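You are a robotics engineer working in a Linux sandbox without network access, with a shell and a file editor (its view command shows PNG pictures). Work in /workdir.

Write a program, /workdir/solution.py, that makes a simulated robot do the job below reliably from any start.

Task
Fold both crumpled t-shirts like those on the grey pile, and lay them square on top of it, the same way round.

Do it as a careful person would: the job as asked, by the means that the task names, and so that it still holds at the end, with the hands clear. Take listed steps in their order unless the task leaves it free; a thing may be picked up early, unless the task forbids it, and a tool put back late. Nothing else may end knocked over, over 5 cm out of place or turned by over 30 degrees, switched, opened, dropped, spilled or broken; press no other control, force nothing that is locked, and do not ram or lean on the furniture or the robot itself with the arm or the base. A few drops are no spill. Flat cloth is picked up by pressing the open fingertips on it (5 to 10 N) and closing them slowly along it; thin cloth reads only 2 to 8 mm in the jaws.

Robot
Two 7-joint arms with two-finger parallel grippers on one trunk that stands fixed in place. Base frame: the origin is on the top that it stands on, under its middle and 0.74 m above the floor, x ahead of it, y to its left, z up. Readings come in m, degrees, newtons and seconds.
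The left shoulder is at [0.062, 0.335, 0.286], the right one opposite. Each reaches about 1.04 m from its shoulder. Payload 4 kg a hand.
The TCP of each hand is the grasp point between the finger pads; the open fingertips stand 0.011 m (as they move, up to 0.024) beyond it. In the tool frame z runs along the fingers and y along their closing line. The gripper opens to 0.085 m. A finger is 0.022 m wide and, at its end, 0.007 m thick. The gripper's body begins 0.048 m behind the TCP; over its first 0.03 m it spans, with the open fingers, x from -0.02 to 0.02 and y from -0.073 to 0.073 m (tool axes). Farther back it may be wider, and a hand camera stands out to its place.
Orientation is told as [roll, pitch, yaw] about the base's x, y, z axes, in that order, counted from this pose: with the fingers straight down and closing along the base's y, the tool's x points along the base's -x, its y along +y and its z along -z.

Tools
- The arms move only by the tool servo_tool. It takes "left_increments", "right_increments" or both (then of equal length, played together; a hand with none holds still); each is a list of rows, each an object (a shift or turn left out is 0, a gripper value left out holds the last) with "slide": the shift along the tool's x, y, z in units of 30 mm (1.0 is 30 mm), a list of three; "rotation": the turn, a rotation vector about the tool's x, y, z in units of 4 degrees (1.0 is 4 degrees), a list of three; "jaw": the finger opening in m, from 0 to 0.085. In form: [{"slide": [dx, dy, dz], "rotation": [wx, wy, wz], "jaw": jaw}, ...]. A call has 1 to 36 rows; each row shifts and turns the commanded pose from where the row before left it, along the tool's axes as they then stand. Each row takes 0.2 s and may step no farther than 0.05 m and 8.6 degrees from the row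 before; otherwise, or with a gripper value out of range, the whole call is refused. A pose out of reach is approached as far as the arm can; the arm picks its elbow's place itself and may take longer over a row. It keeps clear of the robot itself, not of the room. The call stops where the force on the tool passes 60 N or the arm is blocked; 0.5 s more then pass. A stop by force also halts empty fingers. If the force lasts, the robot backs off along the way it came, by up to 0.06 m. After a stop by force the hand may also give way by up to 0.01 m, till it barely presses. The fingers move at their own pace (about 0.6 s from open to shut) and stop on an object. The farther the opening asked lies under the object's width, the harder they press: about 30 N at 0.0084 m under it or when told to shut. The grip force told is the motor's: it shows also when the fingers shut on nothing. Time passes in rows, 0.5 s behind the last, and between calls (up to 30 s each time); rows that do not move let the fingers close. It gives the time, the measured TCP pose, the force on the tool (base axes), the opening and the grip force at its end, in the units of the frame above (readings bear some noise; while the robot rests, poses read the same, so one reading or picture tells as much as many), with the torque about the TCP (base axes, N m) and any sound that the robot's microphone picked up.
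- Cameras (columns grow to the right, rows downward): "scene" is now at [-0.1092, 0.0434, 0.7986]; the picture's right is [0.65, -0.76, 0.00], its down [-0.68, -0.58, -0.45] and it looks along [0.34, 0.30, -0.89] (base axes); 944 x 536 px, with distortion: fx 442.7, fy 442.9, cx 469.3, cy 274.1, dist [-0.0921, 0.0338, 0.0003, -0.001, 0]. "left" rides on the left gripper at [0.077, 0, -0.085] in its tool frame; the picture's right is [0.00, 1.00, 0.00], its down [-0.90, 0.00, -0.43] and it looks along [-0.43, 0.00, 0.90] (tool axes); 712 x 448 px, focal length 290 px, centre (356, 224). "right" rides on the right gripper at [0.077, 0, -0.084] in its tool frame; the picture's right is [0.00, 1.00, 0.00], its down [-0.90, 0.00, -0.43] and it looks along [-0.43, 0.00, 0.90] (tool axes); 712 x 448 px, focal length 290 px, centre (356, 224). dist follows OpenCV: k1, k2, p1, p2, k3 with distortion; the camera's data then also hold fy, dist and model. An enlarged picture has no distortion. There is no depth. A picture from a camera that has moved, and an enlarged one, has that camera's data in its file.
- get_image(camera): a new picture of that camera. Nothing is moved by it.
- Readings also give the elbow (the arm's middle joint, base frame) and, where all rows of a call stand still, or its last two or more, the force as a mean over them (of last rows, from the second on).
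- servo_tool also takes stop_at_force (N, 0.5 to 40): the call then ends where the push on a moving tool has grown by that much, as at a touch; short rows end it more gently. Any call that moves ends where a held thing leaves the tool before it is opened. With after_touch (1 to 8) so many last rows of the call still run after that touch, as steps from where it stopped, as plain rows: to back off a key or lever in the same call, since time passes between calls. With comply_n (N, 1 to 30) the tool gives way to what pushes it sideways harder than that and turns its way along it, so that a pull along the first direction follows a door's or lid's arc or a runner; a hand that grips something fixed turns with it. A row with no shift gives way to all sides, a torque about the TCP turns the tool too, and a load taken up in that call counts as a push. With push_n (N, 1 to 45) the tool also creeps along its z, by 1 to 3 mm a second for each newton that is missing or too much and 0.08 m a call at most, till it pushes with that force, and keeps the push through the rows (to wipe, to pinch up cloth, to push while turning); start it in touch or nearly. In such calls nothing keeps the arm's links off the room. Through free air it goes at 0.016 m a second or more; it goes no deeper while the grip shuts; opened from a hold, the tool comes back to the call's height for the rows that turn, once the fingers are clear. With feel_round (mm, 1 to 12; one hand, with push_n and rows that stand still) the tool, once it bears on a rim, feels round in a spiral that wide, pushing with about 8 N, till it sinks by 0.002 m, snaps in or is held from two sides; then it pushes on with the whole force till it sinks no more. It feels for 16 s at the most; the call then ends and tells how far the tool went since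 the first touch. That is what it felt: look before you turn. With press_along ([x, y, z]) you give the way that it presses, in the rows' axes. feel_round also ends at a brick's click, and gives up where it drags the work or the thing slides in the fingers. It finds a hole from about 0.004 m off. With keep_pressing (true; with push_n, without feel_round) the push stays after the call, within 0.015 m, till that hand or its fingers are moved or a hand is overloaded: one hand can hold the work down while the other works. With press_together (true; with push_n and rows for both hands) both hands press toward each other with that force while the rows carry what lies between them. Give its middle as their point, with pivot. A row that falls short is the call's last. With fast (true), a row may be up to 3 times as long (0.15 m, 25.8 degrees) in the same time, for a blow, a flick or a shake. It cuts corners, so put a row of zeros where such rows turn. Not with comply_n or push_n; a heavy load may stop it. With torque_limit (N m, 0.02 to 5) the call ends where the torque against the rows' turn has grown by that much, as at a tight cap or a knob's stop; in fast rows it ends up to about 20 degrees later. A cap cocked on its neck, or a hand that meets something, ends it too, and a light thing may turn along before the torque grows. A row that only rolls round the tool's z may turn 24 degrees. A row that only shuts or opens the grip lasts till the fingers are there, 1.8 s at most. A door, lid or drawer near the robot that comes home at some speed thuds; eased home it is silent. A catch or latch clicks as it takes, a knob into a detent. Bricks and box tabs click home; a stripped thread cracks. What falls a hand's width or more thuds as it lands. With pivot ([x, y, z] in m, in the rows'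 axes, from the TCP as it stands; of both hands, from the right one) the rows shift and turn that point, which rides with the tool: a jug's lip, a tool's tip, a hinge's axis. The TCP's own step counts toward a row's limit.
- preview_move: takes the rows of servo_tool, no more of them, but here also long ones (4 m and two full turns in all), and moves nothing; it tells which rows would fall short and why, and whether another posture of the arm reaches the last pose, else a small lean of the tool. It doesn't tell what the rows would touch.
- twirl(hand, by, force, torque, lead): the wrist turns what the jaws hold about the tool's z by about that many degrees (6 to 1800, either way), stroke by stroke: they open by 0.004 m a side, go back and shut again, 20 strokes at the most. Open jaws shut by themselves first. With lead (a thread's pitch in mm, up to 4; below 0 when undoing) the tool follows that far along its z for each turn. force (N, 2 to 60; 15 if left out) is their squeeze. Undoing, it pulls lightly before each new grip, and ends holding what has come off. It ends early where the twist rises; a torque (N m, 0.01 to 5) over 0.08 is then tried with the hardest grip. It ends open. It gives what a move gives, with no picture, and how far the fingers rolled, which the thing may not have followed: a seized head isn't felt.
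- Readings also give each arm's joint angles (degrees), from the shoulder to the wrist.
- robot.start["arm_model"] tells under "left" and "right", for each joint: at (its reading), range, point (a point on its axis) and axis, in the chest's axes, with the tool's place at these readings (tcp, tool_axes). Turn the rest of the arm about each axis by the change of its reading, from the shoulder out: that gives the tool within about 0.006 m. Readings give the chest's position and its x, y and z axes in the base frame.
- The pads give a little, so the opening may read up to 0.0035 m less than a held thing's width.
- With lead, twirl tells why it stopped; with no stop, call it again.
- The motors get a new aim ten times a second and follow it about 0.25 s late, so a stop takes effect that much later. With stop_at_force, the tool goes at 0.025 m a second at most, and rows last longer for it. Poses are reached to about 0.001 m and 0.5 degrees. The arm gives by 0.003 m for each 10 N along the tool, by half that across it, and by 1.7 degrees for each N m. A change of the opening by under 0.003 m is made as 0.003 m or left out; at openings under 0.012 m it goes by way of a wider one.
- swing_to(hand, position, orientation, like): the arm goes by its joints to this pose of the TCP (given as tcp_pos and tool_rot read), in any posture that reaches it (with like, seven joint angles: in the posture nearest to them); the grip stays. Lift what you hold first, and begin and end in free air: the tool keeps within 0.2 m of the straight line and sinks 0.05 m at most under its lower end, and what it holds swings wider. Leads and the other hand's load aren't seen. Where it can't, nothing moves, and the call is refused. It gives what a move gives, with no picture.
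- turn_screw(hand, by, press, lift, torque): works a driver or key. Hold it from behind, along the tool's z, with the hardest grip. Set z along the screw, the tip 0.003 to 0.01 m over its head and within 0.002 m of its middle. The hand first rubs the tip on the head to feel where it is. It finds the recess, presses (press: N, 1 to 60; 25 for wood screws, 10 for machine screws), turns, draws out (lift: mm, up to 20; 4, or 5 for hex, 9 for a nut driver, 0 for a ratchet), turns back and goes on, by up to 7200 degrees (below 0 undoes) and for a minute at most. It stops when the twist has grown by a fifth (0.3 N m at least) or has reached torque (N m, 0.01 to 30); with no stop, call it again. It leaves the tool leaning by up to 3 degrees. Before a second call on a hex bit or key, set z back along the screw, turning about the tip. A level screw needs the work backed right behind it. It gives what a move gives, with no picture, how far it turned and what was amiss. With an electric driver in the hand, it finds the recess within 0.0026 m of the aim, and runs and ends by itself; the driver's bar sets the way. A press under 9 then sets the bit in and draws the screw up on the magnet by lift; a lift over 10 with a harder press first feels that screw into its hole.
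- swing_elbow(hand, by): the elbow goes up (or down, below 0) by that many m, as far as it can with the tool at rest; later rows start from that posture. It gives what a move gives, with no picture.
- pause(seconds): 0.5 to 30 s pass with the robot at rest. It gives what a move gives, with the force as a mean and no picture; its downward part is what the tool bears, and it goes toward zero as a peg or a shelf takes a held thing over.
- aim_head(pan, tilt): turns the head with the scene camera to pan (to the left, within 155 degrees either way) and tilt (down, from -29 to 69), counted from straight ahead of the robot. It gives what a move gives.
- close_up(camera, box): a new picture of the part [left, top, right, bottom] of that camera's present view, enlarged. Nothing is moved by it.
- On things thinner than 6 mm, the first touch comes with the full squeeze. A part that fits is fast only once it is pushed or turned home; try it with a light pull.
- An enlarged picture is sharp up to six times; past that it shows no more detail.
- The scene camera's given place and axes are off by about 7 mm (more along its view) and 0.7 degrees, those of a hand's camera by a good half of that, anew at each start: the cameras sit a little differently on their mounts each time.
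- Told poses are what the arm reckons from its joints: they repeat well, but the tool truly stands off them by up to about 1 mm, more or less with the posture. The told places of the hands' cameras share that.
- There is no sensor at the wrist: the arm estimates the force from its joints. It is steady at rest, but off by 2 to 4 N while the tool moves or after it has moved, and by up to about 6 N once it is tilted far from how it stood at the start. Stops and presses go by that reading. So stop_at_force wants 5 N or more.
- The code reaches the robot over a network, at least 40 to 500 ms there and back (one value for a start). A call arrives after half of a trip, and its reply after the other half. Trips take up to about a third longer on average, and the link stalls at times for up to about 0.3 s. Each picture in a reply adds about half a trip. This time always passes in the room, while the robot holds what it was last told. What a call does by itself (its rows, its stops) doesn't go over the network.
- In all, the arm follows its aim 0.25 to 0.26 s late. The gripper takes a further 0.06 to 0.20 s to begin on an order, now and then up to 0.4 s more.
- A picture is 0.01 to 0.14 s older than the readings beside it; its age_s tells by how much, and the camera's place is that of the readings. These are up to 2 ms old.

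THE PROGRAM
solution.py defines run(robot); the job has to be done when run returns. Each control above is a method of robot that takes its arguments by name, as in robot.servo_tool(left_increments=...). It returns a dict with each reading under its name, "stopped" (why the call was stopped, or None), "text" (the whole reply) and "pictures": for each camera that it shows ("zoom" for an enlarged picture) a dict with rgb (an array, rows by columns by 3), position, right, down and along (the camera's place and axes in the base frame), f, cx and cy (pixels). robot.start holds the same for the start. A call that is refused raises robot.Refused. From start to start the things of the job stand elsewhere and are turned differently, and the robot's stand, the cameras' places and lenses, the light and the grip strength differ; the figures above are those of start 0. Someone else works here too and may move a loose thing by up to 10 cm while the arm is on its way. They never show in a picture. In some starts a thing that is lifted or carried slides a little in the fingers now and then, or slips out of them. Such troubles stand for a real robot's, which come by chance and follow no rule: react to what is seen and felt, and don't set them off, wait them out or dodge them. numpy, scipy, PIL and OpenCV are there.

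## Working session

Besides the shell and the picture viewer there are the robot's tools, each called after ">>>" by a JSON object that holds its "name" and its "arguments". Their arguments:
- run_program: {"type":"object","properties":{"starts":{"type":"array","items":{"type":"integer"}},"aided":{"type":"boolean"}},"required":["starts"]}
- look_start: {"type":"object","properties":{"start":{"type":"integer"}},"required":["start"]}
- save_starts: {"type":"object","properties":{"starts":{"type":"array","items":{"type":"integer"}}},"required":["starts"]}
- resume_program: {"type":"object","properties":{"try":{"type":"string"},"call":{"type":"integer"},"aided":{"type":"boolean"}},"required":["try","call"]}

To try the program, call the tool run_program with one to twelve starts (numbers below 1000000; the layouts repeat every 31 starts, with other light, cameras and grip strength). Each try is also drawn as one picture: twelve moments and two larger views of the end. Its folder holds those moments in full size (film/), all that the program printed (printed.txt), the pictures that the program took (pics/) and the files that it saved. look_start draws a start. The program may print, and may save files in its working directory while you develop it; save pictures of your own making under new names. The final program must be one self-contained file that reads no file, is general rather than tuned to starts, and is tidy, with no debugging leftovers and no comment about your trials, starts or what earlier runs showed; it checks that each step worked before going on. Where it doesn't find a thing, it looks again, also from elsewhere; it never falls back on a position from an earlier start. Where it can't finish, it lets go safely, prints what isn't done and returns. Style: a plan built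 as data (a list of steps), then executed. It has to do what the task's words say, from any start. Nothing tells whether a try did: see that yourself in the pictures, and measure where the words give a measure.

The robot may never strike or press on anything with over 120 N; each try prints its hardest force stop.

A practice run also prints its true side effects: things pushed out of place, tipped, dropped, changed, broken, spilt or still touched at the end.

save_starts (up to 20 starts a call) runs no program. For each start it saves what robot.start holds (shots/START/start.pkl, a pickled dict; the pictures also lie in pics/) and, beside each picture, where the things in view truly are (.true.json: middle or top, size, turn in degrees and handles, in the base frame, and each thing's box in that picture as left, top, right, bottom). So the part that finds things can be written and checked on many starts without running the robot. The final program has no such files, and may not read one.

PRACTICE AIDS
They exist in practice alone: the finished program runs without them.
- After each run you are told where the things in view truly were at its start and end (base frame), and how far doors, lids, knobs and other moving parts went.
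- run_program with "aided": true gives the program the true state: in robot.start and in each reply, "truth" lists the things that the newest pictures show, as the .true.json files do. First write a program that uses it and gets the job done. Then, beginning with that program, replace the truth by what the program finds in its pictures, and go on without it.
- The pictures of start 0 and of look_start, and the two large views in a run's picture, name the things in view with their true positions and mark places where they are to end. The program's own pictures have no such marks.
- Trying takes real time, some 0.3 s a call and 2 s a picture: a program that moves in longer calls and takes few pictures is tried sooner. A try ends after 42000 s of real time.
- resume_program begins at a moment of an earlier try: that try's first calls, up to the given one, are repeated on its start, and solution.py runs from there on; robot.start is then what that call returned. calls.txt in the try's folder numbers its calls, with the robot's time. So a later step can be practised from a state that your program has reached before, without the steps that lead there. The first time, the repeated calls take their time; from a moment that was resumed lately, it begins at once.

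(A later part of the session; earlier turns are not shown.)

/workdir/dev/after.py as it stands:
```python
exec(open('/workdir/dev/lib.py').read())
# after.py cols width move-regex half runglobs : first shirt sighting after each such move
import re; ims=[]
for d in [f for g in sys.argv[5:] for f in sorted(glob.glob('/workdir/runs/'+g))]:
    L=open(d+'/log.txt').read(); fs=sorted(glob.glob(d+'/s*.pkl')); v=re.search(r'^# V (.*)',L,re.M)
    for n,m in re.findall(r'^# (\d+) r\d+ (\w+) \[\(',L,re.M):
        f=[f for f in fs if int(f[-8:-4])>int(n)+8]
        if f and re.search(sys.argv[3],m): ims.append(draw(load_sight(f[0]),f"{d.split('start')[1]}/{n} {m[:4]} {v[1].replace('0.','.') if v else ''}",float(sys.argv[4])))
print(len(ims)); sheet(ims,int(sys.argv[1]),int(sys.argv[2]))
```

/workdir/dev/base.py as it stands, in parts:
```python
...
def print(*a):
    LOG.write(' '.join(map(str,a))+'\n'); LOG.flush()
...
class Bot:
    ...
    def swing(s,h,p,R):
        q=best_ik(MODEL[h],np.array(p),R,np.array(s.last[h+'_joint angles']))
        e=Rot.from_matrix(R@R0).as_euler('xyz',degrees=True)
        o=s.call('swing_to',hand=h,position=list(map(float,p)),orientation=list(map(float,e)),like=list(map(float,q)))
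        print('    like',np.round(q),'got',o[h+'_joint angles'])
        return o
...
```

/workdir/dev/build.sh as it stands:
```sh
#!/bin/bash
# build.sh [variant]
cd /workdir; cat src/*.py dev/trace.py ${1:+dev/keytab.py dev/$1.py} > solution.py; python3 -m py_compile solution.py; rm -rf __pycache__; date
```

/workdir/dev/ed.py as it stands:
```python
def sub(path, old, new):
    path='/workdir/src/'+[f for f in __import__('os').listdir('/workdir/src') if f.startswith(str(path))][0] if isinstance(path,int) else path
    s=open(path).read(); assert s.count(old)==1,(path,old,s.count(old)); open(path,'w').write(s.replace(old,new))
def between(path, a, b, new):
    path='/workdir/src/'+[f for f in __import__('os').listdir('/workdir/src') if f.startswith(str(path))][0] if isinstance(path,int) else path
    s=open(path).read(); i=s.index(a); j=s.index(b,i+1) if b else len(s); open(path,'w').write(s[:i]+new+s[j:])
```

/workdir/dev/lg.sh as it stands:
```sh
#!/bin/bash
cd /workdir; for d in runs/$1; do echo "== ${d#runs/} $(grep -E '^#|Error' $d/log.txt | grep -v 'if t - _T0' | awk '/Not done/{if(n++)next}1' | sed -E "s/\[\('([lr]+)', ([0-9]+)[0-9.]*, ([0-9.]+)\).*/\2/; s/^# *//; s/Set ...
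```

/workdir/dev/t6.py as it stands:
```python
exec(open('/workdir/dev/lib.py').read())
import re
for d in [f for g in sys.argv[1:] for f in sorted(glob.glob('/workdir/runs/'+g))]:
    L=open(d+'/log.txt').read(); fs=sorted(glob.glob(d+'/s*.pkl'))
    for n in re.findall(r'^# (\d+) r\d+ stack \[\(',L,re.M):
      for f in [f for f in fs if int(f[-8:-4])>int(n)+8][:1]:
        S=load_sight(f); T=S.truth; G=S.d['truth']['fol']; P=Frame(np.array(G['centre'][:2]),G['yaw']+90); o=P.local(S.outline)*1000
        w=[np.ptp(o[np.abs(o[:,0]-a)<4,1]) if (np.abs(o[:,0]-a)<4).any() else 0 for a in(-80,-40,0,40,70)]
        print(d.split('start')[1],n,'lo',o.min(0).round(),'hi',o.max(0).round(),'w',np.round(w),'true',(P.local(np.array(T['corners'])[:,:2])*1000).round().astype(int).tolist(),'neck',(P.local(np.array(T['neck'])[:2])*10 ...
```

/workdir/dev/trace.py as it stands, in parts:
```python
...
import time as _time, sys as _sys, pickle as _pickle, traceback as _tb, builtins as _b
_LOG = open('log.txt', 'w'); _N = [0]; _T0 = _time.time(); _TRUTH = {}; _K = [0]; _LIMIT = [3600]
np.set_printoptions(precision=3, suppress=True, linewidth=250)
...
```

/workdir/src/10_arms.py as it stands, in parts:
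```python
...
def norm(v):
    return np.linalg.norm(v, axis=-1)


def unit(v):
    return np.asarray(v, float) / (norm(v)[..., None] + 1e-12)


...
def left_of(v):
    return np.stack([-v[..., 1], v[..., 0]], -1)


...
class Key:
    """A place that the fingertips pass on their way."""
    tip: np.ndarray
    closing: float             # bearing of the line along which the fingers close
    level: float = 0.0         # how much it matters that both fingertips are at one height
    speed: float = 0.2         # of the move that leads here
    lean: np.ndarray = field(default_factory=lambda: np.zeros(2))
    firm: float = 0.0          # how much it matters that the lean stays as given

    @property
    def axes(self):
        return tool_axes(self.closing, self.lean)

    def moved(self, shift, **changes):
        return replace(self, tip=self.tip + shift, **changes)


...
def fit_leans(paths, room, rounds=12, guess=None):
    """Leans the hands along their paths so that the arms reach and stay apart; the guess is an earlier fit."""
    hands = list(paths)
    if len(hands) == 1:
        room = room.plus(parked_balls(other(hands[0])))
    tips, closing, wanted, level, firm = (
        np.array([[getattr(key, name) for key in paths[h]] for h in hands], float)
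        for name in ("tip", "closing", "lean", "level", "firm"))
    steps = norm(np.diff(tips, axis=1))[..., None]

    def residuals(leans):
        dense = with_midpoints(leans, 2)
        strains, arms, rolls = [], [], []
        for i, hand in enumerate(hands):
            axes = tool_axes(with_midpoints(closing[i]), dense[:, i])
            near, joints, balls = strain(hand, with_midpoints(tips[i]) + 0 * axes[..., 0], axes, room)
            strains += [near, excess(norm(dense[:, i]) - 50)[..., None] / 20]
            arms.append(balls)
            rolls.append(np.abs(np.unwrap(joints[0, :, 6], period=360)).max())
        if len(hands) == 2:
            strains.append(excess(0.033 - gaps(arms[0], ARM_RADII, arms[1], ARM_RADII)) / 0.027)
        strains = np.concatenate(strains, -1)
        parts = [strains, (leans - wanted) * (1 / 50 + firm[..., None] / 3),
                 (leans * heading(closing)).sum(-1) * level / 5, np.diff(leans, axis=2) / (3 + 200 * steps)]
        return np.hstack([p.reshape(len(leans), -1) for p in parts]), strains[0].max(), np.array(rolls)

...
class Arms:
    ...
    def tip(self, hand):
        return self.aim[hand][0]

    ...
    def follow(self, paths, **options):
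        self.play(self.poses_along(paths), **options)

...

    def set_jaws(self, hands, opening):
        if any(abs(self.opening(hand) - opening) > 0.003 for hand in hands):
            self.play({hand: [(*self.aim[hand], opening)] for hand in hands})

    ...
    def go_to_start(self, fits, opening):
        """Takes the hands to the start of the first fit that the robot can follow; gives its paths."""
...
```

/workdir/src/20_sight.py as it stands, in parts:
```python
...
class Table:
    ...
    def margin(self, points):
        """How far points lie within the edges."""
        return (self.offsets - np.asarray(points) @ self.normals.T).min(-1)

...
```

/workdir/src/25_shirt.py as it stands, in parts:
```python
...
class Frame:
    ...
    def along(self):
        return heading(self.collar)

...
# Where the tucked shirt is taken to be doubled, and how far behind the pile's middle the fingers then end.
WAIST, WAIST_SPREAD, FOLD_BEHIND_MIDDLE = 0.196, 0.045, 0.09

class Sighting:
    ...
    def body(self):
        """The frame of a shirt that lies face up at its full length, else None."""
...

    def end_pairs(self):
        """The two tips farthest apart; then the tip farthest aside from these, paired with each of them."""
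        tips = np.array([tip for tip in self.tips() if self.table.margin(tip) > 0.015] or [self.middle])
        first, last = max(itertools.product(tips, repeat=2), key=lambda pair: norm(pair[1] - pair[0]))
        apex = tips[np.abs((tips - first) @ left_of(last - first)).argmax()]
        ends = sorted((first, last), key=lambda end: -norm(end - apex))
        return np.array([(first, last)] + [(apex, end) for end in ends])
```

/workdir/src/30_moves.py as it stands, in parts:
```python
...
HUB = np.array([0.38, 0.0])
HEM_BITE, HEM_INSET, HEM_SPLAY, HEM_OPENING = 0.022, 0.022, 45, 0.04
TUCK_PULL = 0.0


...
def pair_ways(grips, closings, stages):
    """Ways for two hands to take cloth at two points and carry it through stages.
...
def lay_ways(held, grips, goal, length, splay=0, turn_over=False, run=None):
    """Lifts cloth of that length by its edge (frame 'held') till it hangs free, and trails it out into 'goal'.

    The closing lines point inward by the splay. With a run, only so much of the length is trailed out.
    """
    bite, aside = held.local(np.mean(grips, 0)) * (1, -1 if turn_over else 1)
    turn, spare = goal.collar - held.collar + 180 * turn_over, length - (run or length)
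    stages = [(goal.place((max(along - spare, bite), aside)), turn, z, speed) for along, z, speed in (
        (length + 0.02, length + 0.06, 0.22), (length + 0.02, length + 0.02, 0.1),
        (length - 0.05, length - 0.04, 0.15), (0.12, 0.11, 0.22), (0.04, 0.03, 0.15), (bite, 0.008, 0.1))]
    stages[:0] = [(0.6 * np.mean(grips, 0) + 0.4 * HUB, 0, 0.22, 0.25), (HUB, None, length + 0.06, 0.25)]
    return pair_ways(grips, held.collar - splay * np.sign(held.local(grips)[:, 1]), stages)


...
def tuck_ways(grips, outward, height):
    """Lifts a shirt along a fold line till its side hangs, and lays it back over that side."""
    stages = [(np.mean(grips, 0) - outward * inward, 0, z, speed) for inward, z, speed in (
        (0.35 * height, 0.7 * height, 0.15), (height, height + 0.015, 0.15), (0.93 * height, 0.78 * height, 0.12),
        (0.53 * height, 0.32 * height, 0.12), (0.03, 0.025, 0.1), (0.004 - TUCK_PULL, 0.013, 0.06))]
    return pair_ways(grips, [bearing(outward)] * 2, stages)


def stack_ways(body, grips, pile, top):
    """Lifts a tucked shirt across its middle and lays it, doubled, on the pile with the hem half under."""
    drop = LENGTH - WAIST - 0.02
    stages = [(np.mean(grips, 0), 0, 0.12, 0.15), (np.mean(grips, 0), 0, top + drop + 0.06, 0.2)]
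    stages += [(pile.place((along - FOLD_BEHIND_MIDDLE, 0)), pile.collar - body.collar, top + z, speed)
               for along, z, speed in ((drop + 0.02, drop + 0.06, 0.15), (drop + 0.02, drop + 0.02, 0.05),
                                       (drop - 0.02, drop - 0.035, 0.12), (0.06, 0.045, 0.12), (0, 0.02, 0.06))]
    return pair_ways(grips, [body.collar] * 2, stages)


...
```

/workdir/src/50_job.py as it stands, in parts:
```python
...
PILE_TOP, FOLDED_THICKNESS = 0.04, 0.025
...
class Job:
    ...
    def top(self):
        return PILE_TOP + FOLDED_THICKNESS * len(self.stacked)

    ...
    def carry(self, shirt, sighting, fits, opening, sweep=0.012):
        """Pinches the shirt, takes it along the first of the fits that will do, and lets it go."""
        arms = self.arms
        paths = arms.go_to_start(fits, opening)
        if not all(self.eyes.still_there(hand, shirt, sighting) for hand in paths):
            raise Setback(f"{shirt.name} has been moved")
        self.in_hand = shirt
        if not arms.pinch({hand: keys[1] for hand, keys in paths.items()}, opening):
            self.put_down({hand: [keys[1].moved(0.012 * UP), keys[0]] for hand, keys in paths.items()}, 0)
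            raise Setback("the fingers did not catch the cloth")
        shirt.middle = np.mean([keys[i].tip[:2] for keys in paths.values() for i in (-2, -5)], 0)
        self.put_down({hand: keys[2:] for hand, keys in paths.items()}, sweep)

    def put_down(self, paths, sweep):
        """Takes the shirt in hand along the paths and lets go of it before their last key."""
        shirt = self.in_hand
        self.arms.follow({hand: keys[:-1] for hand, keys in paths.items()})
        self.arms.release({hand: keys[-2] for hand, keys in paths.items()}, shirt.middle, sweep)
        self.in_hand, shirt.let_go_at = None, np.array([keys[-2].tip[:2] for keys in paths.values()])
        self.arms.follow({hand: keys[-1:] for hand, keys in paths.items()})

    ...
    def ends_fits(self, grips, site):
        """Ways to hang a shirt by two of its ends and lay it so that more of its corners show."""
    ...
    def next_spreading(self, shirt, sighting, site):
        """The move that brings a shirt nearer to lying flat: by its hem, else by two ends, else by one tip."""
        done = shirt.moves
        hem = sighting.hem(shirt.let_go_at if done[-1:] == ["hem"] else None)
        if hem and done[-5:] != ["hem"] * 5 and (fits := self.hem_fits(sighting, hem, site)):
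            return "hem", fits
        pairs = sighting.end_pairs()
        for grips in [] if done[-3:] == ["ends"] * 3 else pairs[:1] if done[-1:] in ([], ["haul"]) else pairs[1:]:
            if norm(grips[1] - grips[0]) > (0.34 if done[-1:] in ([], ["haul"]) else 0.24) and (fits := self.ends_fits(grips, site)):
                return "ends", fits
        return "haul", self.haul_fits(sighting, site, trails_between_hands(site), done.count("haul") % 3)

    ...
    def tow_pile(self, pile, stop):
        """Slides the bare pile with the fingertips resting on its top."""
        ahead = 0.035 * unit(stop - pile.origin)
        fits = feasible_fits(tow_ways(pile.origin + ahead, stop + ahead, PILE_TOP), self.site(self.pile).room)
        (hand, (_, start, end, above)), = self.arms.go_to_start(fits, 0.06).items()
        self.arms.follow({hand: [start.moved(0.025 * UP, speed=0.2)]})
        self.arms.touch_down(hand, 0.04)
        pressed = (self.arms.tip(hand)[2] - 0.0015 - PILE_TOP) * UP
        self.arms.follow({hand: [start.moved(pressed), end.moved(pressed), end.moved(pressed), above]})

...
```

View /workdir/dev/a.png

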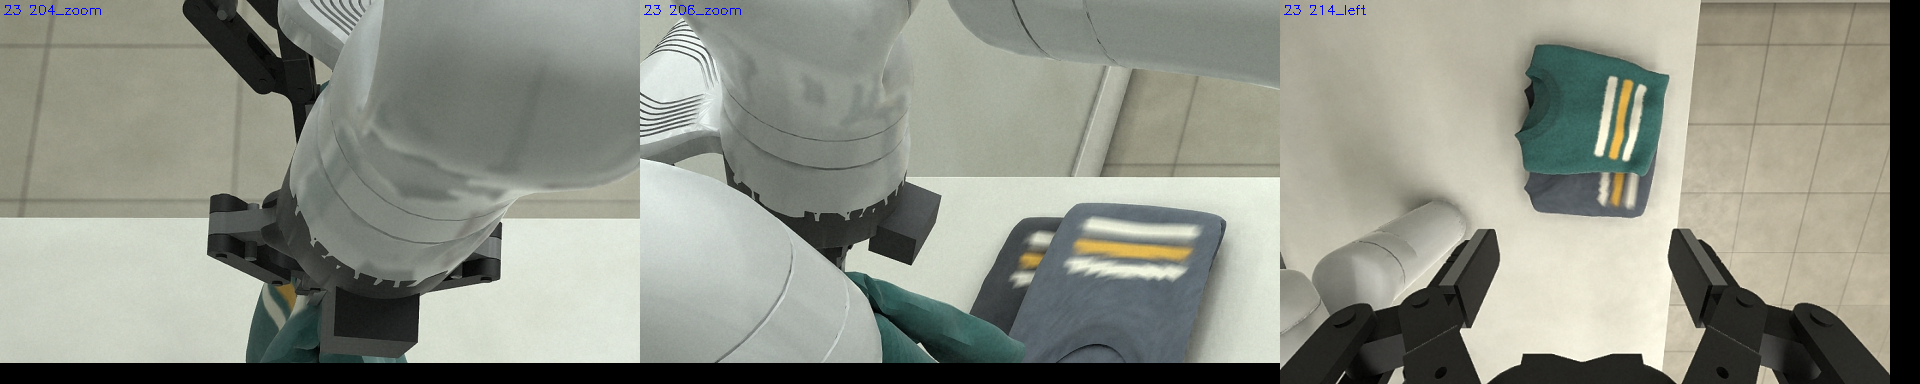

